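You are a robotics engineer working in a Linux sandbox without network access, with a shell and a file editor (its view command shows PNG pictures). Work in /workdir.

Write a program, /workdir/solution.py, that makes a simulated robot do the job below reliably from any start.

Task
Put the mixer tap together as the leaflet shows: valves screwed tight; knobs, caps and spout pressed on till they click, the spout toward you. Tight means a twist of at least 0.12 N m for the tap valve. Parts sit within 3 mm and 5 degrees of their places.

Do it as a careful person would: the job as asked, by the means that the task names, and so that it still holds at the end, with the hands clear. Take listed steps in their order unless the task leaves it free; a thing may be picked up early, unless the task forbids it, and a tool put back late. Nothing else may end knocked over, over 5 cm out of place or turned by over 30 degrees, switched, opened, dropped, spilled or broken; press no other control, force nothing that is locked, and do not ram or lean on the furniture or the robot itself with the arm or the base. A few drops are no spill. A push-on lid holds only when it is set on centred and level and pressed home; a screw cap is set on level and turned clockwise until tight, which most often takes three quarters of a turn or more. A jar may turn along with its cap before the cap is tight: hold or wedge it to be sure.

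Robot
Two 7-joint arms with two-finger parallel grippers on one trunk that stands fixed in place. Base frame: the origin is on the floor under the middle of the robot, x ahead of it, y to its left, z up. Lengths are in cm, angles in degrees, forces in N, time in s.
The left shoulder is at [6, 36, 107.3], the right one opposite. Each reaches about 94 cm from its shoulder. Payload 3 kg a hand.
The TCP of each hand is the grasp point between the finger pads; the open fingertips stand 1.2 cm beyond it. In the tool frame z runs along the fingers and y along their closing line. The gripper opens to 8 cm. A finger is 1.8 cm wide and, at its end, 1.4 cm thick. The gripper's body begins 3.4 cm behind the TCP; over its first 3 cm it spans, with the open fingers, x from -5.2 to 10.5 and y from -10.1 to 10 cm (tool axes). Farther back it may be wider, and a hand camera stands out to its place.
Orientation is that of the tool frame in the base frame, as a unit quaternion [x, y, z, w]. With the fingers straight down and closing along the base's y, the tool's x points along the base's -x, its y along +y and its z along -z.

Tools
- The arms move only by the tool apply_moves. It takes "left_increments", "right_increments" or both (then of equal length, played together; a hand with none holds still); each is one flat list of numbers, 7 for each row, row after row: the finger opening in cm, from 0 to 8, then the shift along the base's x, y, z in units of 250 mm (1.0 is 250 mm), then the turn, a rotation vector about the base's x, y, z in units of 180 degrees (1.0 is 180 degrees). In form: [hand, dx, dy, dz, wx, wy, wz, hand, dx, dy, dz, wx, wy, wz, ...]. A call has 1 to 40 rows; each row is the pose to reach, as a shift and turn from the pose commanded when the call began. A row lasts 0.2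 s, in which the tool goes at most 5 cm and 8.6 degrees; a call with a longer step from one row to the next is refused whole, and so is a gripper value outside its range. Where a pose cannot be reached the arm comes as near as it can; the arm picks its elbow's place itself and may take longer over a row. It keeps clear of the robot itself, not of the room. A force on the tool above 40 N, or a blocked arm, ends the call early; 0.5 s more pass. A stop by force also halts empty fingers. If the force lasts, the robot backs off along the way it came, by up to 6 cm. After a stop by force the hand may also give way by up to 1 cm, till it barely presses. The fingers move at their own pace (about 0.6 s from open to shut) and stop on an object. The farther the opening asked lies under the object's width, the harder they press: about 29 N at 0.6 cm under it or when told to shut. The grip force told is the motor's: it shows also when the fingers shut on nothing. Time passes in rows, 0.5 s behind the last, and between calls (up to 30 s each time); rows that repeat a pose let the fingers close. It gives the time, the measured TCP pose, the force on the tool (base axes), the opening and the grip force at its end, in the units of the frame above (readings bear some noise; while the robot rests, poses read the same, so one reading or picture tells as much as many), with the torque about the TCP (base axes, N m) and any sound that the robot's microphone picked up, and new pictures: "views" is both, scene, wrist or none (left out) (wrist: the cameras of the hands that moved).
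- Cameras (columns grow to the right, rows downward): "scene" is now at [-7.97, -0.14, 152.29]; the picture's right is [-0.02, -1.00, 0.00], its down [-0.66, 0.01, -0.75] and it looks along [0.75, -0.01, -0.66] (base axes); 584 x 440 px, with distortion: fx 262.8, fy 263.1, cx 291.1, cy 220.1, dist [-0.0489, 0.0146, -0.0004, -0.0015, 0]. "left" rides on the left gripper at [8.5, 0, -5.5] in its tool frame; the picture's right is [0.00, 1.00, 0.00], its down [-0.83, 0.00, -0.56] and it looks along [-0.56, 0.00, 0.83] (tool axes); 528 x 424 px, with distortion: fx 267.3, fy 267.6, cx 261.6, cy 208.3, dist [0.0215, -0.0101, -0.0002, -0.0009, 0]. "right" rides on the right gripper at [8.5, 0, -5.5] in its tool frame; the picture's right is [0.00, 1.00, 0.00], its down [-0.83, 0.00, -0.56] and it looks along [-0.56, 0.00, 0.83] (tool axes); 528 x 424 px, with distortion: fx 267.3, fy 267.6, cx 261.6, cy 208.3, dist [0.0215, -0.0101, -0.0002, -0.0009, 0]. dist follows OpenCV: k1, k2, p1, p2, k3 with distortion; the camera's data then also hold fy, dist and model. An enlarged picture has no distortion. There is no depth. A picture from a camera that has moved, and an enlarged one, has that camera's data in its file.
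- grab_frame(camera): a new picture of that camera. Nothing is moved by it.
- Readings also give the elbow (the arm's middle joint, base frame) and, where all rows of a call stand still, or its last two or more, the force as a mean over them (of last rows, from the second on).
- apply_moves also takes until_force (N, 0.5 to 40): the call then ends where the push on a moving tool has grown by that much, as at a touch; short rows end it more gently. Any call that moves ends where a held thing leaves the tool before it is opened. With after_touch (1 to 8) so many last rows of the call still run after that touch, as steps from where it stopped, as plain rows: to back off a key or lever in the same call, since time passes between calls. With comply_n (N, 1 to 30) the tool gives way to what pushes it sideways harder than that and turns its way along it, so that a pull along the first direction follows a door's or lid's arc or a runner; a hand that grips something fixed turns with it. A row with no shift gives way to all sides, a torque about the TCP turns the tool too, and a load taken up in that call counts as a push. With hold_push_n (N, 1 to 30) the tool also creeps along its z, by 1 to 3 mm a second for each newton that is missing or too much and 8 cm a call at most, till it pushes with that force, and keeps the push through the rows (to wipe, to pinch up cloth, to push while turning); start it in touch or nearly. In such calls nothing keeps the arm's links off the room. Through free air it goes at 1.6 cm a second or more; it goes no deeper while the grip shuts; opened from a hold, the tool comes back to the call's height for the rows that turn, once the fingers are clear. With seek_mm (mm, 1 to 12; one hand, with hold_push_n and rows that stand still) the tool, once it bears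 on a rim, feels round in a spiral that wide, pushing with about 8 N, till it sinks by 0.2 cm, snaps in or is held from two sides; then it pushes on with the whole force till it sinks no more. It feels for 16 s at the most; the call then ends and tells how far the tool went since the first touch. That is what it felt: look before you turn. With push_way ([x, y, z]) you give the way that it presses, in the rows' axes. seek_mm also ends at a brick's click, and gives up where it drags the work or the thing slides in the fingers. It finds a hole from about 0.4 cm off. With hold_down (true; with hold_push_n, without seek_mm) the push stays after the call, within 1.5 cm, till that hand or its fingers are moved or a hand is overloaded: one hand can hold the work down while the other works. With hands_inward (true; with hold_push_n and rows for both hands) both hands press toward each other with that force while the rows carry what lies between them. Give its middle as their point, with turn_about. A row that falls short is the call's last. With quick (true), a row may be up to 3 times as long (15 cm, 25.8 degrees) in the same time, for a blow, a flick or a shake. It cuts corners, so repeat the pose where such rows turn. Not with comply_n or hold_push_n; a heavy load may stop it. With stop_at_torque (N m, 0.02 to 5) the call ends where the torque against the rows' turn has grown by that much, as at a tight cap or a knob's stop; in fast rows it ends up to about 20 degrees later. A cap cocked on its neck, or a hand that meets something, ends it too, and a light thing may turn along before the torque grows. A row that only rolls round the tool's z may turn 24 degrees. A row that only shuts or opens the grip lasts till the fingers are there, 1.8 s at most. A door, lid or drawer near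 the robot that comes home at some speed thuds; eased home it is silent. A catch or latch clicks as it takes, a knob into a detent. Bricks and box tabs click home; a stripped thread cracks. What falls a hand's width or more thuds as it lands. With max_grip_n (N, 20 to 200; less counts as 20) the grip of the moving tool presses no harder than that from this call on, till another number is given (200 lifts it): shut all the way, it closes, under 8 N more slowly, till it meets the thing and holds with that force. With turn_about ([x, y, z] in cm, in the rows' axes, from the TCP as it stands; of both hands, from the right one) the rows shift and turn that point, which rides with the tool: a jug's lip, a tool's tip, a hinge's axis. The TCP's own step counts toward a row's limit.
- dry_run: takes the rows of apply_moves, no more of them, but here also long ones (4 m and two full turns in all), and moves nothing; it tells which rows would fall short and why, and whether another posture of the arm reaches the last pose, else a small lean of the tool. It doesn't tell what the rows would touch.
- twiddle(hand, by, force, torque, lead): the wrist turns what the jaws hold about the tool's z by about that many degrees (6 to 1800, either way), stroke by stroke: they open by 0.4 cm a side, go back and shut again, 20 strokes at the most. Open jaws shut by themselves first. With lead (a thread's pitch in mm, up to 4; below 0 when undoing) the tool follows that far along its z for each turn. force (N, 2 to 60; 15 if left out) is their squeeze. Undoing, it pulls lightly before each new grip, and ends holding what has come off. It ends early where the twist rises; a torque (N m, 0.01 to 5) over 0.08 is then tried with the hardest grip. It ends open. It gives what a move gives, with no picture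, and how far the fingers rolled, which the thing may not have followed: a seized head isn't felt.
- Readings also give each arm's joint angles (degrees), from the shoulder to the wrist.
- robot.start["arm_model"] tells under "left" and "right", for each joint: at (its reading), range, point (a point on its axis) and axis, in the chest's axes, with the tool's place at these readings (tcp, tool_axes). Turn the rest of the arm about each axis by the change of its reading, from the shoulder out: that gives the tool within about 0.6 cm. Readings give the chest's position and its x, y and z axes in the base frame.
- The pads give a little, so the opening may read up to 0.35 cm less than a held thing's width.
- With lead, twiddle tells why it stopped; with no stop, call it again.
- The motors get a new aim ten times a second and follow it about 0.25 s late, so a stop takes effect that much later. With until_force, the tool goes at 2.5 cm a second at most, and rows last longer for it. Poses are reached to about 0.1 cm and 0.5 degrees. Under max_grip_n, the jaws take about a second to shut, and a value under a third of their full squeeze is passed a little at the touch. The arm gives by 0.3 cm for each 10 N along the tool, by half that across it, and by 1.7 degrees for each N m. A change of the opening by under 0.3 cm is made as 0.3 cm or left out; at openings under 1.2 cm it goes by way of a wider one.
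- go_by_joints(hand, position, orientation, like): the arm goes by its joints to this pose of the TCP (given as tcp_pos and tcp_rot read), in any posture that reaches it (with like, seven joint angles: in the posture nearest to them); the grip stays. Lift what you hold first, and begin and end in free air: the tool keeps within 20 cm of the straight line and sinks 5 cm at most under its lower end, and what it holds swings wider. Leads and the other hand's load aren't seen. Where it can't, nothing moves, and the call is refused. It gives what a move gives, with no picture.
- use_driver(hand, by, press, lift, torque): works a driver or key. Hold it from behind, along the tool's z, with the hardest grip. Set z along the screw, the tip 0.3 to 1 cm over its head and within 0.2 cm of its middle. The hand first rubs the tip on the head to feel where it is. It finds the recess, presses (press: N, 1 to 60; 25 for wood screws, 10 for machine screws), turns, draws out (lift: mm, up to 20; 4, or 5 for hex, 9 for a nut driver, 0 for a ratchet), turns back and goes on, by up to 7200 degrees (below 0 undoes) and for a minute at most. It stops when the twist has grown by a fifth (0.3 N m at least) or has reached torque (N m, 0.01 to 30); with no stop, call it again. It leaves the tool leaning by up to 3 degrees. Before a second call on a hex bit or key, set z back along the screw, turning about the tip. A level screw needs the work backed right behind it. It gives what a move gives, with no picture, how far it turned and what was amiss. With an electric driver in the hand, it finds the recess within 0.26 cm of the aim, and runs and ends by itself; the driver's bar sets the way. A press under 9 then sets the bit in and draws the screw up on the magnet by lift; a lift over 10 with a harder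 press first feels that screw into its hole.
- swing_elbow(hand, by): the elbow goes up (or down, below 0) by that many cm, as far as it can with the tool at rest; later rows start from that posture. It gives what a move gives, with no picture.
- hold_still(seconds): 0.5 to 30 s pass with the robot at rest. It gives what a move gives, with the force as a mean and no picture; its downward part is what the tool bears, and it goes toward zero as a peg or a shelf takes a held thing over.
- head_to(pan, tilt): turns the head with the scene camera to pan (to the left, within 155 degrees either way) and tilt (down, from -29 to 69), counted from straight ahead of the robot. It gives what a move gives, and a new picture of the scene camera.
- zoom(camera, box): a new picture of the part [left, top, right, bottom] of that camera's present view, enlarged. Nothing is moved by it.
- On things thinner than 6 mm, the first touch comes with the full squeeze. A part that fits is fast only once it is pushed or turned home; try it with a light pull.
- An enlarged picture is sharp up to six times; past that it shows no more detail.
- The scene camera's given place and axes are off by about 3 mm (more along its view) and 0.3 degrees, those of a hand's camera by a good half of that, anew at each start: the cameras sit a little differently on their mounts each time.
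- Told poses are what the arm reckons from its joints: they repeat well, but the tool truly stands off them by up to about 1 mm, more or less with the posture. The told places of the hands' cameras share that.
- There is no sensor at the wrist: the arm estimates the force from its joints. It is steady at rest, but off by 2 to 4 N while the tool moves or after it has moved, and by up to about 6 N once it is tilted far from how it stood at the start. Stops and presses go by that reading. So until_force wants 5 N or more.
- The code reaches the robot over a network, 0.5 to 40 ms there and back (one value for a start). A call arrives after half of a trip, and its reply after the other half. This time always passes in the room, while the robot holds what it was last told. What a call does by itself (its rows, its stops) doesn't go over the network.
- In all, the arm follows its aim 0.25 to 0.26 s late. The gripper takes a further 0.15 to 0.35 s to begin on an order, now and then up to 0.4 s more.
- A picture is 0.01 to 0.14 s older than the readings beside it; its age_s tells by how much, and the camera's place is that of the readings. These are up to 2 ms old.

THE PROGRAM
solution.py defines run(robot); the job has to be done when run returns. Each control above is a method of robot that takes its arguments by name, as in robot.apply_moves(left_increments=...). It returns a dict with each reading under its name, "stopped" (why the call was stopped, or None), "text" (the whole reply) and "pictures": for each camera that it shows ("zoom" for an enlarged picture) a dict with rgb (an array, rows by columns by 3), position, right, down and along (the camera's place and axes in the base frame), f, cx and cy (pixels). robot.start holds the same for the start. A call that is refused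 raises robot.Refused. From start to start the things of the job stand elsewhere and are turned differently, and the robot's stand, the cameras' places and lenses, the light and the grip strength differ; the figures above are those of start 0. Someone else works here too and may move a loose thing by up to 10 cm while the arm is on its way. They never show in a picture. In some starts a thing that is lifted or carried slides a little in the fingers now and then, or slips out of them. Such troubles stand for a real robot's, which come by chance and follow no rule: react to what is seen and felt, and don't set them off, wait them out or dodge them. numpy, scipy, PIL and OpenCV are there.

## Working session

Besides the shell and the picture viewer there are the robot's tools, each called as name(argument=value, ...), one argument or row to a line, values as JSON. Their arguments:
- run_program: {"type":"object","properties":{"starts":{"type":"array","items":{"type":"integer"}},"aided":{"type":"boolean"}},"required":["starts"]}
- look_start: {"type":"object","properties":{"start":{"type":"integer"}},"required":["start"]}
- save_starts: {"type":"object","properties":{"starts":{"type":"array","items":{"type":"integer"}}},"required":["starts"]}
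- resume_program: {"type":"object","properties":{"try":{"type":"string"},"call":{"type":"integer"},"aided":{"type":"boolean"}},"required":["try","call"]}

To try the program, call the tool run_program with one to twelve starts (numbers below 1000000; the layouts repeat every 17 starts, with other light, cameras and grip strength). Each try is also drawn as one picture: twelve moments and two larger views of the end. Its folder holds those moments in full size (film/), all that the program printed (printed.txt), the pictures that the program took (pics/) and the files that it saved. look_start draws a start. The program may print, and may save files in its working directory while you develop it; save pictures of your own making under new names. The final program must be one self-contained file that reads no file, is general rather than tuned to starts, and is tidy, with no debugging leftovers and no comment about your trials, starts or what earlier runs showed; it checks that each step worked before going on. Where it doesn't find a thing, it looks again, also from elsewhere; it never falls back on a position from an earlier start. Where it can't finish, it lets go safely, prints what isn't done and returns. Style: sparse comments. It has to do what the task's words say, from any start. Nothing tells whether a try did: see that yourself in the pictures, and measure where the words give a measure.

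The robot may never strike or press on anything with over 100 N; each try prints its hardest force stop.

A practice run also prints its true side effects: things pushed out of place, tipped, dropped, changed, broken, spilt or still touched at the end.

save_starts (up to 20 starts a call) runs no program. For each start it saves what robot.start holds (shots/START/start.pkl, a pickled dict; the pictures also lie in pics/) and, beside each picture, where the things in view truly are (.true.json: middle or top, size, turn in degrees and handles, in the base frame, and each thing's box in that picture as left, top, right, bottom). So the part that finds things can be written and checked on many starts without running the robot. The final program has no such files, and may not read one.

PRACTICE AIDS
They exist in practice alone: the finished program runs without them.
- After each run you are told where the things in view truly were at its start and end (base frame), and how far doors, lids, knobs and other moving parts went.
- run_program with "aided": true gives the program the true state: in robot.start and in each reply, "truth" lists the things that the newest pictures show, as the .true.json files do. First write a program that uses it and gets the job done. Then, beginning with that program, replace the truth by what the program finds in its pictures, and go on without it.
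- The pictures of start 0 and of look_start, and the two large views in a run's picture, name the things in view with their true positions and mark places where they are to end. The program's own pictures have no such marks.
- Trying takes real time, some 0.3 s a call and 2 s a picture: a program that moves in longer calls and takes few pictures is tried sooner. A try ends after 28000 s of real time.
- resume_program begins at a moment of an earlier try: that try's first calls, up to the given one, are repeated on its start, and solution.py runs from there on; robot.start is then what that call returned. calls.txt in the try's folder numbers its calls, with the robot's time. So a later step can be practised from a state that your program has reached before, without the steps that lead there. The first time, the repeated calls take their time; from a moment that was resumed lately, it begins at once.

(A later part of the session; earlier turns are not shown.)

```bash
cd /workdir && cat src/80_job.py src/85_fitter.py
```

```text
# ---------------------------------------------------------------- handling parts

def held_shape(kind):
    return Squashed(kind.shape, 0.48) if kind.soft else kind.shape


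class Handler(Scout):
    """Picks parts up, sets them down and passes them from hand to hand."""

    def __init__(self, robot):
        super().__init__(robot)
        self.clue = None
        self.failed_meetings = []

    def holder(self):
        return next((hand for hand in self.hands if hand.load), None)

    def lose(self, thing, why):
        """Marks a thing as missing, to be looked for near where it was."""
        for hand in self.hands:
            if hand.load is thing:
                hand.load, thing.pose = None, hand.pose @ thing.held
                hand.jaws(hand.opening + 1.2)
        self.clue = thing.middle
        thing.pose = thing.held = thing.step = None
        raise Trouble(f"the {thing.kind.name} {why}")

    def check_load(self, hand):
        if hand.load and (hand.dropped or hand.opening < hand.least_opening):
            self.lose(hand.load, "slipped out of the hand")

    def go(self, hand, goal):
        try:
            super().go(hand, goal)
        finally:
            self.check_load(hand)

    def sight(self, hand, thing):
        """Measures where a loose thing lies, from just above it."""
        kind, bench = thing.kind, self.bench
        view = hand.look(thing.middle, kind.size + 1.2)
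        view.screens += bench.screens(thing.middle, thing)
        support, pose = settle([view], kind.shape, thing.pose, 1.1)
        if kind is SPOUT and upright(pose):
            support, pose = max((refine([view], kind.shape, about(pose, pose.p, turn(Z, a)), [0.3, 0.3, 0.05, 3, 3, 5])
                                 for a in range(-20, 21, 4)), key=lambda fit: fit[0])
        note("sight", kind.name, support, pose.p, pose.p - thing.pose.p, pose.axis, tru(hand, kind, pose), pics=drawn([view], kind.shape, pose))
        if support < (0.27 if upright(pose) else 0.2):
            for other in [t for t in bench.things if t is not thing and bench.on_rack(t) and bench.on_rack(thing)]:
                other.pose = None
            self.lose(thing, "is no longer where it was")
        if bench.on_rack(thing):
            bench.shift_rack((pose.p - thing.pose.p) * [1, 1, 0])
        thing.pose, thing.sighted = resting(kind, pose), True

    def sight_neighbours(self, hand, thing):
        bench = self.bench
        near = [t for t in bench.standing(thing) if t.loose and not t.sighted and not bench.on_rack(t)
                and norm(t.middle - thing.middle) < 11]
        view = hand.look(thing.middle, 13) if near else None
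        for other in near:
            view.screens = [(hand.pose, Gripper(hand.opening))] + bench.screens(other.middle, other)
            if shown_share(view, other.kind.shape, other.pose) > 0.8:
                support, pose = settle([view], other.kind.shape, other.pose, 0.7, (4, 3, 2))
                note("neighbour", other.kind.name, support, pose.p - other.pose.p, tru(hand, other.kind, pose), pics=drawn([view], other.kind.shape, pose))
                if support > 0.35:
                    other.pose, other.sighted = resting(other.kind, pose), True

    def room_for(self, hand, thing, tool):
        pos, rot = tool.p[None], tool.r[None]
        if hand.arm.overreach(pos, rot)[0] > 0.3:
            return -1.0
        return self.bench.relief(thing).room(pos, rot, FINE_SKIN + hand.grip / 2 * FINE_SPREAD)[0]

    def pick(self, thing, way):
        """Picks the thing up, unless a close look calls for a new plan."""
        hand, kind, grip, planned, known = way.hand, thing.kind, way.grip, thing.pose, thing.sighted
        self.park(self.other(hand))
        hand.grip = min(grip.wide, 8.0)
        expected = self.room_for(hand, thing, way.tool)
        self.go(hand, way.tool + HOVER * Z)
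        self.sight(hand, thing)
        if expected < 1.5:
            self.sight_neighbours(hand, thing)
        tool = thing.pose @ planned.inverse() @ way.tool
        room = self.room_for(hand, thing, tool)
        if room < (min(0.1, expected - 0.05) if known else min(0.5, expected)):
            note("replan", room, expected)
            return
        if kind.shape is O_RING:
            tool += (0.1 if self.bench.over_ridge(thing, tool) else -0.12) * Z
        hand.mind_forearm(tool, self.bench.relief(thing))
        hand.line(tool + 4 * Z, hold=0)
        hand.land(tool + -0.1 * min(thing.misses, 2) * Z)
        note("down", hand.pose.p - tool.p, room, hand.reading("wrist_force"), self.bench.over_ridge(thing, tool))
        if not hand.at(tool, 0.35):
            thing.blocked.append(tool)
            raise Trouble(f"the hand didn't get down to the {kind.name}")
        hand.shut(grip.width * (0.5 if kind.soft else 1))
        note("grip", hand.opening, grip.width, hand.reading("grip_force"))
        least, most = (0.9, 3.1) if kind.soft else (1.6, 5) if grip.rough else (grip.width - 0.55, grip.width + 0.5)
        if not max(least, 0.25) < hand.opening < most:
            thing.misses += 1
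            hand.jaws(grip.wide)
            raise Trouble(f"the jaws didn't close on the {kind.name}")
        held = hand.pose.inverse() @ thing.pose
        thing.rough = grip.rough
        hand.take_on(thing, held if grip.rough else centred(kind, held))
        if kind is SPOUT and upright(thing.pose):
            self.draw_spout(hand, thing.pose)
        else:
            hand.line(hand.pose + 3 * Z, step=1.5)
        self.check_load(hand)

    def draw_spout(self, hand, pose):
        """The spout jams in its socket and lifts the rack, unless it is tipped back and rocked."""
        start, centre, thing = hand.pose, pose.apply(1.05 * Z), hand.load
        tipped = about(start, centre, turn(pose.r[:, 1], -2) @ swing(pose.axis, Z))
        hand.line(tipped)
        hand.play([about(tipped, centre, turn(pose.r[:, 0], 2 * np.sin(i * np.pi / 4))) + i / 12 * Z
                   for i in (*range(33), 32)])
        self.check_load(hand)
        if pose.p[2] < self.bench.table + 2:
            lifted = hand.pose @ thing.held
            view = hand.look(lifted.apply(2 * Z), 5)
            view.screens.append((lifted, SPOUT.shape))
            along, stays = (search([view], SPOUT_SOCKET, [p], grid(0.3, 0.3, 0.2, step=0.1), 0.05)[0]
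                            for p in (lifted, Pose(pose.p)))
            note("rack", along, stays, pics=[(view,)])
            if along > max(stays, 0.12):
                hand.descend(tipped, 10, 0.3)
                hand.line(start)
                self.let_go(hand)
                raise Trouble("the rack came up with the spout")
        hand.line(hand.pose + 2 * Z, step=1)

    def study(self, hand):
        """Measures how the part sits in the hand, and gives its pose."""
        self.check_load(hand)
        thing = hand.load
        kind, shape, pose = thing.kind, held_shape(thing.kind), hand.pose @ thing.held
        if kind is SPOUT and abs(thing.held.r[1, 1]) > 0.95:
            view = hand.look(pose.apply(3.5 * Z), 5)
        else:
            view = hand.look(pose.apply(kind.middle), kind.size + 0.8)
        axes, reaches = hand.pose.r, (12, 8, 6, 4, 3, 2)
        poses = [about(pose, pose.p, turn(pose.axis, a)) for a in (range(0, 60, 10) if kind is VALVE else (0,))]
        _, near = search([view], shape, poses, grid(0.6 if kind.soft else 0.15, 0, 0, step=0.03) @ axes.T, 0.03)
        support, near = refine([view], shape, near, [0.1, 0.05, 0.02, 1, 1, 3], axes, reaches)
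        pad = hand.pose.apply(PAD)
        poses = [about(near, pad, turn(axes[:, 1], a)) for a in range(-24, 25, 4)]
        _, far = search([view], shape, poses, grid(0.8, 0, 0.8, step=0.05) @ axes.T, 0.04)
        better, far = refine([view], shape, far, [0.3, 0.05, 0.3, 1, 5, 3], axes, reaches)
        i = hand.pose.inverse()
        note("held", kind.name, hand.opening, thing.held.p, support, (i @ near).p, (i @ near).axis, better, (i @ far).p, (i @ far).axis, tru(hand, kind, near), "x", axes[:, 0], pics=drawn([view], shape, near) + drawn([view], shape, far))
        slid = better > max(0.3, (1.1 if norm(far.p - near.p) > 0.25 else 1.4) * support)
        if slid and not kind.soft:
            note("slid", far.p - pose.p)
            pose = far
        elif support > 0.15 and (not kind.soft or norm(near.p - pose.p) > 0.3):
            pose = near
        thing.held = hand.pose.inverse() @ pose
        return pose

    def let_go(self, hand):
        thing = hand.load
        for opening in (1.7, 2.1, 2.5, 2.9, 3.3, 3.9) if thing.kind.soft else (hand.opening + 0.4, hand.opening + 1.2):
            hand.jaws(opening)
        thing.pose, thing.held, thing.sighted, hand.load = hand.pose @ thing.held, None, False, None

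    def set_down(self, way):
        hand, thing = way.hand, way.hand.load
        planned = way.tool @ thing.held
        self.go(hand, way.tool + 3 * Z)
        pose = hand.pose @ thing.held if thing.rough else self.study(hand)
        tool = about(hand.pose, pose.p, swing(pose.axis, planned.axis)) + (planned.p - pose.p)
        hand.descend(tool + 0.08 * Z, 8, 0.7)
        self.check_load(hand)
        self.let_go(hand)
        thing.pose = planned + (self.bench.table - planned.apply(thing.kind.skin)[:, 2].min()) * Z * upright(planned)
        hand.line(hand.pose + 4 * Z)

    def hand_over(self, planner, way):
        taker, giver = way.hand, self.other(way.hand)
        thing, kind = giver.load, giver.load.kind
        meeting = next((m for m in planner.meetings(giver, way)
                        if all(norm(m.p - f.p) > 9 or norm(m.r - f.r) > 0.6 for f in self.failed_meetings)), None)
        if meeting is None:
            self.failed_meetings.clear()
            raise Trouble("the hands can't meet")
        note("meet", meeting.p, meeting.axis, meeting.r[:, 0])
        self.failed_meetings.append(meeting)
        self.go(giver, meeting)
        self.study(giver)
        pose = giver.pose @ centred(kind, thing.held)
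        taker.grip = min(way.grip.wide, 8.0)
        tool = pose @ way.grip.pose
        self.go(taker, tool + -12 * tool.axis)
        try:
            pose = self.take(taker, giver, way.grip, pose)
        except Trouble:
            taker.jaws(way.grip.wide)
            taker.line(tool + -12 * tool.axis)
            raise
        self.failed_meetings.pop()
        taker.take_on(thing, centred(kind, taker.pose.inverse() @ pose))
        giver.load, thing.pose = None, Pose(thing.pose.p)
        giver.jaws(giver.opening + 1.6)
        giver.line(giver.pose + -9 * giver.pose.axis)
        self.park(giver)

    def take(self, taker, giver, grip, pose):
        """Closes one hand on the part that the other offers; gives the part's pose."""
        kind, tool = giver.load.kind, pose @ grip.pose
        taker.line(tool + -4 * tool.axis)
        self.check_load(giver)
        view = taker.look(pose.apply(kind.middle), kind.size + 1.1)
        view.screens.append((giver.pose, Gripper(giver.opening)))
        offered = giver.pose @ giver.load.held
        _, seen = search([view], kind.shape, [offered], grid(0.4, 0.4, 0.4, step=0.05), 0.04)
        support, seen = refine([view], kind.shape, seen, [0.15, 0.15, 0.15, 1, 1, 1])
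        note("offer", support, seen.p - offered.p, seen.axis - offered.axis, pics=drawn([view], kind.shape, seen))
        if support > 0.2:
            pose = seen @ offered.inverse() @ pose
        tool = pose @ grip.pose
        taker.line(tool + -2.5 * tool.axis, hold=0)
        taker.line(tool, step=1.5, until_force=10)
        if not taker.at(tool, 0.3):
            raise Trouble("the hands didn't meet")
        taker.shut(grip.width)
        note("took", taker.opening, taker.reading("wrist_force"), giver.reading("wrist_force"))
        if abs(taker.opening - grip.width + 0.1) > 0.35:
            raise Trouble(f"the other hand didn't get hold of the {kind.name}")
        return pose
# ---------------------------------------------------------------- work at the tap

class Fitter(Handler):
    """Puts parts on their posts, makes them fast and checks them."""

    def mark(self, hand, step, screens):
        """The middle of the step's post at its shoulder, as this hand's camera finds it."""
        post = self.bench.post(step.post)
        tall = [t for t in self.bench.stack(step.post) if t.kind in (VALVE, SHROUD, KNOB)]
        shape, pose = (tall[-1].kind.shape, tall[-1].pose) if tall else (POSTS[step.post], post)
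        view = hand.look(pose.apply(shape.top * Z), 2.8)
        view.screens += screens + [(t.pose, t.kind.shape) for t in self.bench.stack(step.post) if t.pose is not pose]
        _, found = search([view], shape, [pose], grid(0.3, 0.3, 0, step=0.03), 0.03)
        support, found = refine([view], shape, found, [1, 1, 0.03, 0, 0, 0])
        note("mark", support, found.p - pose.p, pics=drawn([view], shape, found))
        return np.array([*(found if support > 0.25 else pose).p[:2], post.p[2]])

    def lower(self, hand, step, tool, facing):
        """Brings the held part down on its post, and gives the post's middle."""
        thing = hand.load
        planned = tool @ thing.held
        self.go(hand, tool + (self.bench.post(step.post).p[2] + step.clear + 2.2 - planned.p[2]) * Z)
        for aside in (0, 0, 0.12, -0.12):
            pose = self.study(hand)
            if angle(pose.axis, Z) > 12:
                raise Trouble(f"the {thing.kind.name} has turned in the hand")
            foot = self.mark(hand, step, [(pose, held_shape(thing.kind))])
            rot = facing @ thing.held.r.T if thing.kind is SPOUT else swing(pose.axis, Z) @ hand.pose.r
            level = Pose(foot - rot @ thing.held.p + aside * unit(np.cross(rot[:, 1], Z)), rot)
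            depth = self.bench.release_height(step, Grip(thing.kind, thing.held.inverse()))
            hand.mind_forearm(level + depth * Z, self.bench.relief())
            hand.line(level + (step.clear + 0.6) * Z, step=2)
            for jammed in (False, False, True):
                if jammed and not thing.kind.soft:
                    hand.seek()
                else:
                    reply = hand.descend(level + depth * Z, 8, 0.4)
                self.check_load(hand)
                note("in", brief(reply), hand.pose.p - level.p, depth, hand.reading("wrist_force"), tru(hand, thing.kind, hand.pose @ thing.held))
                if hand.pose.p[2] - level.p[2] < max(depth + 0.2, step.high + 0.4 * thing.kind.soft):
                    return foot
            hand.line(level + (step.clear + 2.2) * Z, step=2)
        raise Trouble(f"the {thing.kind.name} doesn't go on")

    def fit(self, step, way):
        hand, thing, kind = way.hand, way.hand.load, step.kind
        hand.clicked = False
        foot = self.lower(hand, step, way.tool, self.bench.goal(step, 0).r)
        if kind in (KNOB, SPOUT) and not hand.press() and not self.holds_fast(hand):
            hand.line(hand.pose + 3 * Z, step=1)
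            raise Trouble(f"the {kind.name} didn't click")
        self.let_go(hand)
        self.secure(hand, thing, step, foot)

    def secure(self, hand, thing, step, foot):
        """Makes a part on its post fast, and checks that it sits right."""
        kind, thing.step = thing.kind, step
        for _ in range(3):
            fast = True
            if kind is VALVE:
                fast = self.screw(hand, foot)
            elif kind in CAPS:
                fast = hand.clicked or self.push_home(hand, foot + (step.home + kind.shape.top) * Z)
            hand.line(hand.pose + 7 * Z, step=2.5)
            if not (self.inspect(hand, thing, step, foot) or self.inspect_from_above(hand, thing, step, foot)):
                self.lose(thing, "isn't on its post")
            note("seated", True, self.seated(thing, step, foot), fast)
            if fast and self.seated(thing, step, foot):
                return
            if kind.shape is O_RING:
                hand = self.nudge(thing, step, foot)
            elif kind not in CAPS:
                break
        if kind is VALVE and fast:
            self.unscrew(hand, thing, foot)
        if not (kind in (KNOB, SPOUT, *CAPS) and fast):
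            thing.step = None
            raise Trouble(f"the {kind.name} doesn't sit right")

    def look_on_post(self, thing, step):
        """A part that slipped over its post may have landed on it."""
        foot = self.bench.post(step.post).p
        hand = self.lookout(foot + step.home * Z, 24)
        if not (hand and self.inspect(hand, thing, step, foot)):
            thing.pose = None
        elif thing.kind not in (VALVE, KNOB, SPOUT, *CAPS):
            self.secure(hand, thing, step, foot)

    def holds_fast(self, hand):
        """Tries the held part with a light pull."""
        start = hand.pose
        hand.line(start + 0.9 * Z, step=0.2, until_force=8)
        fast = hand.reading("wrist_force")[2] < -5 and hand.pose.p[2] < start.p[2] + 0.8
        note("pull", fast, hand.pose.p - start.p, hand.reading("wrist_force"))
        return fast

    def inspect(self, hand, thing, step, foot):
        """Measures a part on its post; tells whether it shows there."""
        kind = thing.kind
        pose = Pose(foot + step.home * Z, self.bench.goal(step, 0).r)
        view = hand.look(pose.apply(kind.middle), max(kind.size + 0.6, 3.6))
        view.screens += [(t.pose, t.kind.shape) for t in self.bench.stack(step.post) if t is not thing and t.kind is KNOB]
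        if step.home < 1 and kind is not SHROUD:
            view.screens.append((Pose(foot), POSTS[step.post]))
        if kind is INSERT:
            _, high = search([view], kind.shape, [pose + 4 * Z], grid(0.1, 0.1, 1.0, step=0.05), 0.03)
            stuck = view.painted("green", high.apply(circle(0.6) + kind.shape.top * Z)) > 0.9 and high.p[2] > foot[2] - 0.6
            thing.pose = high if stuck else pose
            note("green", view.painted("green", foot + LIP * Z + circle(0.5)), stuck, tru(hand, kind, thing.pose), pics=[(view,)])
            return stuck or view.painted("green", foot + LIP * Z + circle(0.5)) > 0.2
        if kind.shape is O_RING:
            poses = [pose] + [Pose(pose.p + off * heading(a) + 0.1 * Z, turn(heading(a + 90), 28 * off))
                              for off in (0.25, 0.5, 0.75) for a in range(0, 360, 20)]
            shifts, slack = grid(0.18, 0.18, 0.09, step=0.045), [0.3, 0.3, 0.1, 4, 4, 0]
        else:
            poses = [pose @ Pose(0 * Z, turn(Z, a)) for a in (range(0, 60, 10) if kind is VALVE else (0,))]
            shifts, slack = grid(0.09, 0.09, 0.6, step=0.045) + 0.3 * Z, [0.05, 0.05, 0.5, 4, 4, 10]
        _, pose = search([view], kind.shape, poses, shifts, 0.03)
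        support, thing.pose = refine([view], kind.shape, pose, slack)
        tint = view.painted(kind.colour, thing.pose.apply(kind.patch(thing.pose)))
        note("after", kind.name, support, tint, thing.pose.p - foot, thing.pose.axis, tru(hand, kind, thing.pose), pics=drawn([view], kind.shape, thing.pose))
        return support > 0.22 and (kind.colour in ("grey", "white", "brass") or tint > 0.3)

    def inspect_from_above(self, hand, thing, step, foot):
        return self.lookout(foot + step.home * Z, 24, [hand]) and self.inspect(hand, thing, step, foot)

    def seated(self, thing, step, foot):
        miss = thing.pose.p - foot - step.home * Z
        return miss[2] < 0.2 and norm(miss[:2]) < 0.22 and angle(thing.pose.axis, Z) < 4

    def nudge(self, thing, step, foot):
        """Centres a ring that rides on the post's lip; gives the hand that did it."""
        offset = thing.pose.p - foot + 0.3 * thing.pose.axis
        way = Planner(self.bench, self.hands, step, thing).astride(foot + 0.08 * Z, offset)
        note("nudge", offset, way.cost)
        if way.cost > HOPELESS:
            raise Trouble(f"the {thing.kind.name} can't be centred")
        hand = way.hand
        self.park(self.other(hand))
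        hand.grip = ASTRIDE
        self.go(hand, way.tool + 5 * Z)
        for depth, narrowest in ((0.7, 3.5), (0, 3.0)) if norm(offset[:2]) > 0.5 else ((0, 3.0),):
            hand.line(way.tool + -depth * Z, step=1, until_force=8)
            hand.ease(narrowest)
            hand.jaws(4.3)
        return hand

    def push_home(self, hand, top):
        """Presses on the top of a part with the shut fingertips; tells whether it clicked."""
        rot = hand.pose.r
        tips = TIPS @ rot.T
        edge = tips.mean(0) if np.ptp(tips[:, 2]) < 0.1 else 0.3 * tips.mean(0) + 0.7 * tips[tips[:, 2].argmin()]
        touch = Pose(top - [*edge[:2], tips[:, 2].min()], rot)
        hand.line(Pose([*hand.pose.p[:2], touch.p[2] + 1.2], rot), step=1.5)
        hand.jaws(0)
        hand.line(touch + 1.2 * Z)
        hand.descend(touch + -0.2 * Z, 8, 0.4)
        hand.press()
        hand.grip = 4.0
        return hand.clicked

    def twiddle(self, hand, foot, by, **options):
        """Takes the valve by its hexagon, with the wrist in the middle of its range, and turns it."""
        hand.jaws(3.5)
        hand.line(Pose([*foot[:2], max(hand.pose.p[2], foot[2] + 3.4)], swing(hand.pose.axis, -Z) @ hand.pose.r))
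        wanted = (hand.arm.low[6] + hand.arm.high[6]) / 2 + 30 * np.sign(by)
        roll = (wanted - hand.joints[6]) * (hand.arm.forward(hand.joints[None])[3][0, 6] @ hand.pose.axis)
        hand.play([hand.pose @ Pose(0 * Z, turn(Z, a)) for a in np.linspace(0, roll, 2 + int(abs(roll) / 15))])
        hand.descend(Pose(foot + 2.65 * Z, hand.pose.r), 8, 1)
        q0 = hand.joints
        reply = hand.call("twiddle", hand=hand.name, by=by, lead=1.5 * float(np.sign(by)), **options)
        hand.grip = min(hand.opening, 8.0)
        note("twiddle", brief(reply), hand.pose.p - foot, hand.opening, q0.round(), hand.joints.round())
        return reply["text"]

    def screw(self, hand, foot):
        """Tells whether the valve came tight."""
        return any("rose to the torque" in self.twiddle(hand, foot, 1400, force=15, torque=0.2) for _ in range(2))

    def unscrew(self, hand, thing, foot):
        self.twiddle(hand, foot, -1300, force=25)
        hand.jaws(3.5)
        hand.line(hand.pose + 7 * Z, step=2.5)
        self.inspect(hand, thing, thing.step, foot)
```

```bash
cd /workdir && cat src/60_bench.py src/75_scout.py
```

```text
# ---------------------------------------------------------------- the bench

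# A part's post, and its foot's height over the post's shoulder: clear of all, the lowest and the highest at
# which it is let go, and in the end.
Step = namedtuple("Step", "kind post clear low high home")

STEPS = [Step(INSERT, 0, 0.3, -0.6, -0.1, -4.0), Step(COLLAR, 0, 0.3, -4.0, -2.4, -4.2),
         *(Step(JUMPER, side, 0.3, -1.0, -0.3, -1.2) for side in (1, -1)),
         *(Step(SEAL, side, 1.7, 0.33, 0.6, 0) for side in (1, -1)), Step(RING, 0, 0.3, 0.1, 0.6, 0),
         *(Step(VALVE, side, 1.7, -0.1, 0.35, -0.3) for side in (1, -1)),
         *(Step(SHROUD, side, 4.2, -1.65, -0.8, -1.75) for side in (1, -1)),
         *(Step(KNOB, side, 4.2, 2.6, 3.05, 2.65) for side in (1, -1)),
         Step(RED_CAP, 1, 5.75, 5.25, 5.58, 5.2), Step(BLUE_CAP, -1, 5.75, 5.25, 5.58, 5.2),
         Step(SPOUT, 0, 0.4, -1.65, -1.2, -1.72)]


def slab(length, width, top, corner=0.0):
    pts = grid(length, width, 0, step=0.25)
    beyond = np.maximum(np.abs(pts[:, :2]) - [length - corner, width - corner], 0)
    return pts[np.linalg.norm(beyond, axis=1) <= corner + 0.01] + top * Z


POSTS = {1: SIDE_POST, 0: CENTRE_POST, -1: SIDE_POST}
TAP_SKIN = np.vstack([slab(4.75, 11.5, BOARD), slab(2.5, 10.25, BODY, 2.5)])
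RACK_SKIN = np.vstack([slab(11, 4.5, RACK) - 7.6 * X, slab(7, 0.5, RIDGE) - 10 * X, slab(2.25, 2.25, SOCKET, 2.25)])


class Thing:
    """A part, which is held, fitted by a step, or else loose. Its pose is None while it isn't known."""

    def __init__(self, kind):
        self.kind = kind
        self.pose = self.held = self.step = None
        self.rough = self.sighted = False
        self.misses, self.blocked = 0, []

    @property
    def loose(self):
        return self.held is None and self.step is None

    @property
    def middle(self):
        return self.pose.apply(self.kind.middle)

    def blocks(self, tool):
        """How often the hand has failed to get down to the thing in much this pose."""
        return sum(norm(tool.p - b.p) < 2 and min(norm(tool.r - b.r), norm(tool.r - b.r @ turn(Z, 180))) < 0.6
                   for b in self.blocked)


class Bench:
    """What is known to stand on the table."""

    def __init__(self, tap):
        self.tap, self.table = tap, tap.p[2]
        self.things = [Thing(kind) for kind in KIT]
        self.rack = None
        self.clutter = Relief(self.table)
        self.spots, self.places = (tap.apply(grid(23, 45, 0, step=step)) for step in (0.39, 2))

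    def post(self, side):
        return self.tap @ Pose(seat(side))

    def goal(self, step, height):
        """A part's pose on its post; the spout's outlet points to the side of the dots."""
        return self.post(step.post) @ Pose(height * Z, turn(Z, 180))

    def standing(self, without=None):
        return [t for t in self.things if t is not without and t.held is None and t.pose is not None]

    def missing(self):
        return [t for t in self.things if t.loose and t.pose is None]

    def stack(self, side):
        return [t for t in self.things if t.step and t.step.post == side]

    def points(self, without=None, post=None):
        pts = [self.tap.apply(TAP_SKIN)] + [self.post(s).apply(POSTS[s].skin()) for s in POSTS if s != post]
        pts += [t.pose.apply(t.kind.skin) for t in self.standing(without) if t not in self.stack(post)]
        return np.vstack(pts + ([self.rack.apply(RACK_SKIN)] if self.rack else []))

    def relief(self, without=None, post=None):
        relief = Relief(self.table)
        relief.heights[:] = self.clutter.heights
        relief.add(self.points(without, post))
        return relief

    def screens(self, point, without=None):
        """The things that may hide what lies at the point."""
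        near = [t for t in self.standing(without) if norm((t.middle - point)[:2]) < 12]
        return [(self.tap, TAP)] + [(t.pose, t.kind.shape) for t in near]

    def release_height(self, step, grip):
        """How low the part can be brought before the hand meets what is on the post."""
        shoulder = self.post(step.post).p[2]
        rims = np.vstack([POSTS[step.post].profile] +
                         [t.kind.shape.profile + [0, t.pose.p[2] - shoulder] for t in self.stack(step.post)])
        pts = grip.pose.apply(Gripper(1.3 if step.kind.soft else grip.width).skin())
        over = np.linalg.norm(pts[:, None, :2], axis=2) < rims[:, 0] + 0.15
        margin = np.where(np.arange(len(pts)) < len(pts) - len(PALM_SKIN), 0.06, 0.4)
        return max(step.low, ((rims[:, 1] - (pts[:, 2] - margin)[:, None])[over]).max(initial=-99))

    def levels(self):
        """Spots on the table, and on the tops that a falling part may come to rest on."""
        board = grid(4.3, 11, 0, step=0.39)
        tops = [board[np.abs(board[:, 0]) > 2.7] + BOARD * Z, grid(2, 9, 0, step=0.39) + BODY * Z]
        rack = [self.rack.apply(grid(11, 4.3, 0, step=0.39) + [-7.6, 0, RACK])] if self.rack else []
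        return [self.spots] + [self.tap.apply(top) for top in tops] + rack

    def sightings(self, view, fallen):
        """Places at which the view may show missing things, as (merit, kind, pose), the best first."""
        view.screens.append((self.tap, TAP))
        kinds = dict.fromkeys(t.kind for t in self.missing())
        found = [(merit, kind, pose) for kind in kinds for merit, pose in find_parts(view, kind, self.levels(), fallen)]
        return sorted(found, key=lambda f: -f[0])

    def claimant(self, kind, pose):
        """The missing thing that a part at this pose would be, unless another is known to be there."""
        for thing in self.standing():
            apart = 3.4 if thing.kind.colour == kind.colour == "grey" and SPOUT not in (kind, thing.kind) else 1.4
            if norm(thing.middle - pose.apply(kind.middle)) < apart:
                return None
        return next((t for t in self.missing() if t.kind is kind), None)

    def align_rack(self):
        """The spout stands at one end of the rack and points away from the rings."""
        spout = self.things[-1]
        if spout.loose and spout.pose and upright(spout.pose) and spout.pose.p[2] < self.table + 2:
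            rings = [t.pose.p for t in self.standing() if t.kind.shape is O_RING and t.loose
                     and t.pose.p[2] > self.table + 1.8 and norm((t.pose.p - spout.pose.p)[:2]) < 17]
            way = spout.pose.p - np.mean(rings, 0) if rings else spout.pose.r[:, 0]
            self.rack = Pose([*spout.pose.p[:2], self.table], turn(Z, bearing(way)))
            if angle(spout.pose.r[:, 0], self.rack.r[:, 0]) > 20:
                spout.pose = self.rack @ Pose(SOCKET_FLOOR * Z, turn(Y, 2))
            for ring in [t for t in self.things if t.kind.shape is O_RING and self.on_rack(t)]:
                ring.pose = Pose(ring.pose.p, swing(Z, ring.pose.axis) @ self.rack.r)

    def on_rack(self, thing):
        if not (self.rack and thing.loose and thing.pose):
            return False
        x, y, z = self.rack.local(thing.pose.p)
        if thing.kind is SPOUT:
            return abs(x) < 4 and abs(y) < 2 and z > 1 and upright(thing.pose)
        return thing.kind.shape is O_RING and -19 < x < 0 and abs(y) < 2 and z > 1.9 and thing.pose.axis[2] > 0.99

    def over_ridge(self, thing, tool):
        """Whether jaws that close on a racked ring reach over the ridge that it lies on."""
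        return (thing.kind.shape is O_RING and self.on_rack(thing)
                and abs(tool.r[:, 1] @ self.rack.r[:, 0]) > (0.12 if thing.kind.soft else 0.6))

    def shift_rack(self, shift):
        for thing in [t for t in self.things if self.on_rack(t)]:
            thing.pose += shift
        self.rack += shift

    def free_spots(self, without, count):
        """Bare places on the table between the robot and the tap, where a part may be set down."""
        relief = self.relief(without)
        spots = self.tap.apply(grid(15, 30, 0, step=1.5))
        gaps = relief.gap(spots[:, None] + np.vstack([circle(2), circle(4, 20)]) + 0.1 * Z)
        cost = np.maximum(np.hypot(spots[:, 0], np.abs(spots[:, 1]) + 36), 70) + 8 * (3 - gaps)
        chosen = []
        for spot in spots[np.argsort(cost)][np.sort(cost) < 110]:
            if len(chosen) < count and all(norm(spot - other) > 7 for other in chosen):
                chosen.append(spot)
        return chosen
# ---------------------------------------------------------------- looking round

class Overview:
    """The scene camera's view, enlarged piece by piece as it is needed."""

    def __init__(self, robot, pan, tilt):
        self.robot, self.aim, self.tiles = robot, (pan, tilt), {}
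        self.plain = View(robot.head_to(pan=pan, tilt=tilt)["pictures"]["scene"])

    def of(self, px):
        cell = self.plain.size / 6
        first, last = np.clip(np.array([px.min(0), px.max(0)]) // cell, 0, 5).astype(int)
        keys = list(itertools.product(range(first[0], last[0] + 1), range(first[1], last[1] + 1)))
        for key in keys:
            if key not in self.tiles:
                box = np.clip([key * cell - 2, key * cell + cell + 2], 0, self.plain.size).ravel()
                self.tiles[key] = self.robot.zoom(camera="scene", box=box.tolist())["pictures"]["zoom"]
        return panorama([self.tiles[key] for key in keys])

    def around(self, tap):
        return self.of(self.plain.project(tap.apply(grid(20, 40, 0, step=10))))


class Scout:
    """Moves the hands out of each other's way and finds the things on the table."""

    def __init__(self, robot):
        readings = dict(robot.start)
        self.robot = robot
        self.hands = [Hand(robot, readings, name) for name in ("left", "right")]
        self.bench = self.aim = self.scene_shift = None
        self.examined = []

    def other(self, hand):
        return self.hands[hand is self.hands[0]]

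    def parking(self, hand):
        side = 1 if hand is self.hands[0] else -1
        return Pose([38, 58 * side, 111], turn(Z, 35 * side) @ DOWN)

    def parked(self, hand):
        return norm(hand.pose.p - self.parking(hand).p) < 2

    def go(self, hand, goal):
        relief, other = self.bench.relief() if self.bench else Relief(0), self.other(hand)
        relief.heights = np.maximum(relief.heights, relief.table + 4)
        if self.bench and not self.parked(other):
            relief.add(other.pose.apply(np.vstack([other.skin(), FINE_SKIN])))
        hand.travel(goal, relief)

    def park(self, *hands):
        for hand in sorted(hands, key=lambda h: h.load is not None):
            if not self.parked(hand):
                self.go(hand, self.parking(hand))

    def lookout(self, point, slant=0, hands=None, ways=range(0, 360, 30)):
        """Brings a hand's camera to so many degrees off straight above the point; gives that hand, if any can."""
        sight, relief, options = np.array([-np.sin(np.radians(25)), 0, np.cos(np.radians(25))]), self.bench.relief(), []
        for hand in hands or [h for h in self.hands if h.load is None]:
            tries = list(itertools.product((23, 29, 37), ways, (0, 12, 24, 36)))
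            rots = [turn(Z, way) @ turn(Y, 25 - off) @ DOWN for _, way, off in tries]
            tools = [Pose(point - rot @ (far * sight + CAMERA.p), rot) for rot, (far, _, _) in zip(rots, tries)]
            cost = 2 * hand.rate(tools, 8, relief, 0) + [far / 3 + abs(off - slant) / 6 for far, _, off in tries]
            options.append(Way(cost.min() + 2 * self.parked(hand), "look", hand, None, tools[cost.argmin()]))
        way = cheapest(options)
        if way.cost > 50:
            return None
        self.park(self.other(way.hand))
        way.hand.grip = 8.0
        self.go(way.hand, way.tool)
        return way.hand

    def find_bench(self):
        """Finds the tap with the scene camera and measures it with the hands' cameras."""
        for aim in ((0, 48), (35, 48), (-35, 48), (0, 30), (0, 64)):
            overview = Overview(self.robot, *aim)
            seen = find_tap(overview.of(overview.plain.size * np.array([[0.4], [0.6]])))
            if seen:
                break
        else:
            raise Trouble("the tap isn't in sight")
        self.aim, view = aim, overview.around(seen)
        self.bench = Bench(seen)
        self.bench.clutter = clutter(view, seen, self.bench.points())
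        middle, across = seen.apply(SIDE * Z), bearing(seen.r[:, 1])
        views = [hand.look(middle, 11) for hand in self.hands for ways in (0, 180)
                 if self.lookout(middle, 36, [hand], across + ways + np.array([-30, 0, 30]))]
        sight = unit(middle - view.pos)
        _, tap = search(views, TAP, [seen + d * sight for d in np.arange(-2.4, 2.5, 0.3)], grid(0.8, 0.8, 0, step=0.1), 0.1)
        support, tap = max((refine(views, TAP, tap + dz * Z, [3, 3, 3, 0, 0, 3], reaches=(4, 3, 3, 2, 2, 2))
                            for dz in (-0.4, -0.2, 0, 0.2, 0.4)), key=lambda fit: fit[0])
        note("tap", support, seen.p, tap.p, bearing(tap.r[:, 0]), [refine(views[i:i + 2], TAP, tap, [3, 3, 3, 0, 0, 3], reaches=(3, 2))[1].p for i in (0, 2) if views[i:]], pics=drawn(views, TAP, tap))
        if len(views) < 2 or support < 0.25:
            raise Trouble("the tap can't be measured")
        seen = Pose(view.on_level(view.project(middle), tap.p[2] + SIDE) - SIDE * Z, tap.r)
        self.scene_shift = tap.p - refine([view], TAP, seen, [3, 3, 0, 0, 0, 3], reaches=(4, 3, 2))[1].p
        view.pos = view.pos + self.scene_shift
        rough, self.bench = self.bench.clutter, Bench(tap)
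        self.bench.clutter = rough
        self.take_stock(view)
        for hand in self.hands[::-1]:
            self.feel_height(hand)
        self.hunt(self.hidden(view))
        self.bench.clutter = clutter(view, tap, self.bench.points())
        note("clutter", pics=[(View(dict(rgb=cv2.resize(view.rgb, None, fx=.25, fy=.25, interpolation=cv2.INTER_AREA), position=view.pos, right=view.axes[0], down=view.axes[1], along=view.axes[2], f=view.f / 4, cx=view.c[0] / 4, cy=view.c[1] / 4)), np.array([[x + 5, y - 85, tap.p[2]] for y, x in np.argwhere(self.bench.clutter.heights[::8, ::8] > 0)]).reshape(-1, 3))])
        note("survey", [t.kind.name for t in self.bench.missing()], pics=[(View(dict(rgb=cv2.resize(view.rgb, None, fx=.5, fy=.5), position=view.pos, right=view.axes[0], down=view.axes[1], along=view.axes[2], f=view.f / 2, cx=view.c[0] / 2, cy=view.c[1] / 2)),)])

    def feel_height(self, hand):
        """Touches a post with the shut fingertips, to set right how high the hand reckons it is."""
        tools = [self.bench.post(side) @ Pose((LIP + 1.2 + 0.014 * tilt) * Z, turn(Z, a) @ turn(Y, tilt) @ DOWN)
                 for tilt in (0, 5) for side in POSTS for a in range(0, 360, 30)]
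        cost = hand.rate([t + 2 * Z for t in tools], 0, self.bench.relief()) + [angle(t.axis, -Z) for t in tools]
        if cost.min() < 30:
            tool, hand.grip = tools[cost.argmin()], 0.0
            self.park(self.other(hand))
            self.go(hand, tool + 3 * Z)
            hand.jaws(0)
            hand.line(tool + 0.6 * Z, step=1)
            for depth in (0.25, 0.5, 0.75):
                hand.play(rows_through([hand.pose, tool + -depth * Z], 0.1) + [tool + -depth * Z])
                error = hand.pose.p[2] - tool.p[2]
                note("feel", hand.name, angle(tool.axis, -Z), depth, error, hand.reading("wrist_force"), self.bench.table + error)
                if error + depth > 0.15:
                    hand.height_error += error
                    break
            hand.line(hand.pose + 4 * Z)
            hand.grip = 8.0

    def take_stock(self, view, fallen=False):
        """Gives the missing things the places at which the view shows them."""
        bench, tries = self.bench, 0
        for merit, kind, pose in bench.sightings(view, fallen):
            least, middle = 0.22 if kind.colour == "brass" or kind is SPOUT else 0.33, pose.apply(kind.middle)
            if fallen:
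                known = any(k is kind and norm(p - middle) < 1.5 for k, p in self.examined)
                if known or merit < 0.18 or tries > 2 or not bench.claimant(kind, pose):
                    continue
                self.examined.append((kind, middle))
                note("maybe", kind.name, merit, middle, pose.axis)
                tries, least, (merit, pose) = tries + 1, 0.28, self.examine(kind, pose)
            thing = bench.claimant(kind, pose)
            if thing and merit > least:
                thing.pose, thing.sighted = resting(kind, pose), False
                note("found", kind.name, merit, pose.p, pose.axis)
        bench.align_rack()

    def examine(self, kind, pose):
        """The support and pose of a part near the given pose, from views all round it."""
        middle, views = pose.apply(kind.middle), []
        for way in (0, 120, 240):
            hand = self.lookout(middle, 30, ways=way + np.array([-40, 0, 40]))
            if hand:
                views.append(hand.look(middle, kind.size + 2.5))
                views[-1].screens += self.bench.screens(middle)
        support, pose = locate(views, kind, pose, self.bench.levels()) if views else (0.0, pose)
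        note("fallen", kind.name, support, pose.apply(kind.middle), angle(pose.axis, Z), views and tru(self.hands[0], kind, pose), pics=drawn(views, kind.shape, pose))
        return support, pose

    def hidden(self, view):
        """Weights for a hunt: high where the view can't show the table."""
        places = self.bench.places + Z
        view.screens = [(self.bench.tap, TAP)] + [(t.pose, t.kind.shape) for t in self.bench.standing()]
        weights = np.where(view.blocked(places), 1.0, 0.01)
        racked = [t for t in self.bench.things if t.loose and (t.kind.shape is O_RING or t.kind is SPOUT)]
        known = [t.pose.p for t in racked if t.pose]
        if 0 < len(known) < len(racked):
            weights += 3.0 * (np.linalg.norm(places - np.mean(known, 0), axis=1) < 9)
        return weights

    def hunt(self, weights, fallen=False, looks=12):
        """Looks down on the likeliest places until nothing is missing."""
        bench = self.bench
        near = np.exp(-(np.linalg.norm(bench.places[:, None] - bench.places[::3], axis=2) / 9) ** 2)
        for _ in range(looks):
            if not bench.missing() or weights.max() < 1e-3:
                return
            centre = bench.places[::3][np.argmax(weights @ near)]
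            weights[np.linalg.norm(bench.places - centre, axis=1) < 7] *= 0.02
            hand = self.lookout(centre)
            if hand:
                view = hand.look(centre, 13)
                note("hunt", centre, [t.kind.name for t in bench.missing()], pics=[(view,)])
                self.take_stock(view, fallen)
                weights[view.inside(view.project(bench.places), 40) & ~view.blocked(bench.places + Z)] = 0

    def look_near(self, clue):
        self.examined.clear()
        self.hunt(self.nearness(clue), True, 2)

    def nearness(self, clue):
        return np.exp(-(np.linalg.norm((self.bench.places - clue)[:, :2], axis=1) / 8) ** 2)

    def look_everywhere(self, clue):
        self.park(*self.hands)
        view = Overview(self.robot, *self.aim).around(self.bench.tap)
        view.pos = view.pos + self.scene_shift
        self.take_stock(view, True)
        self.hunt(self.hidden(view) + self.nearness(clue), True)
```

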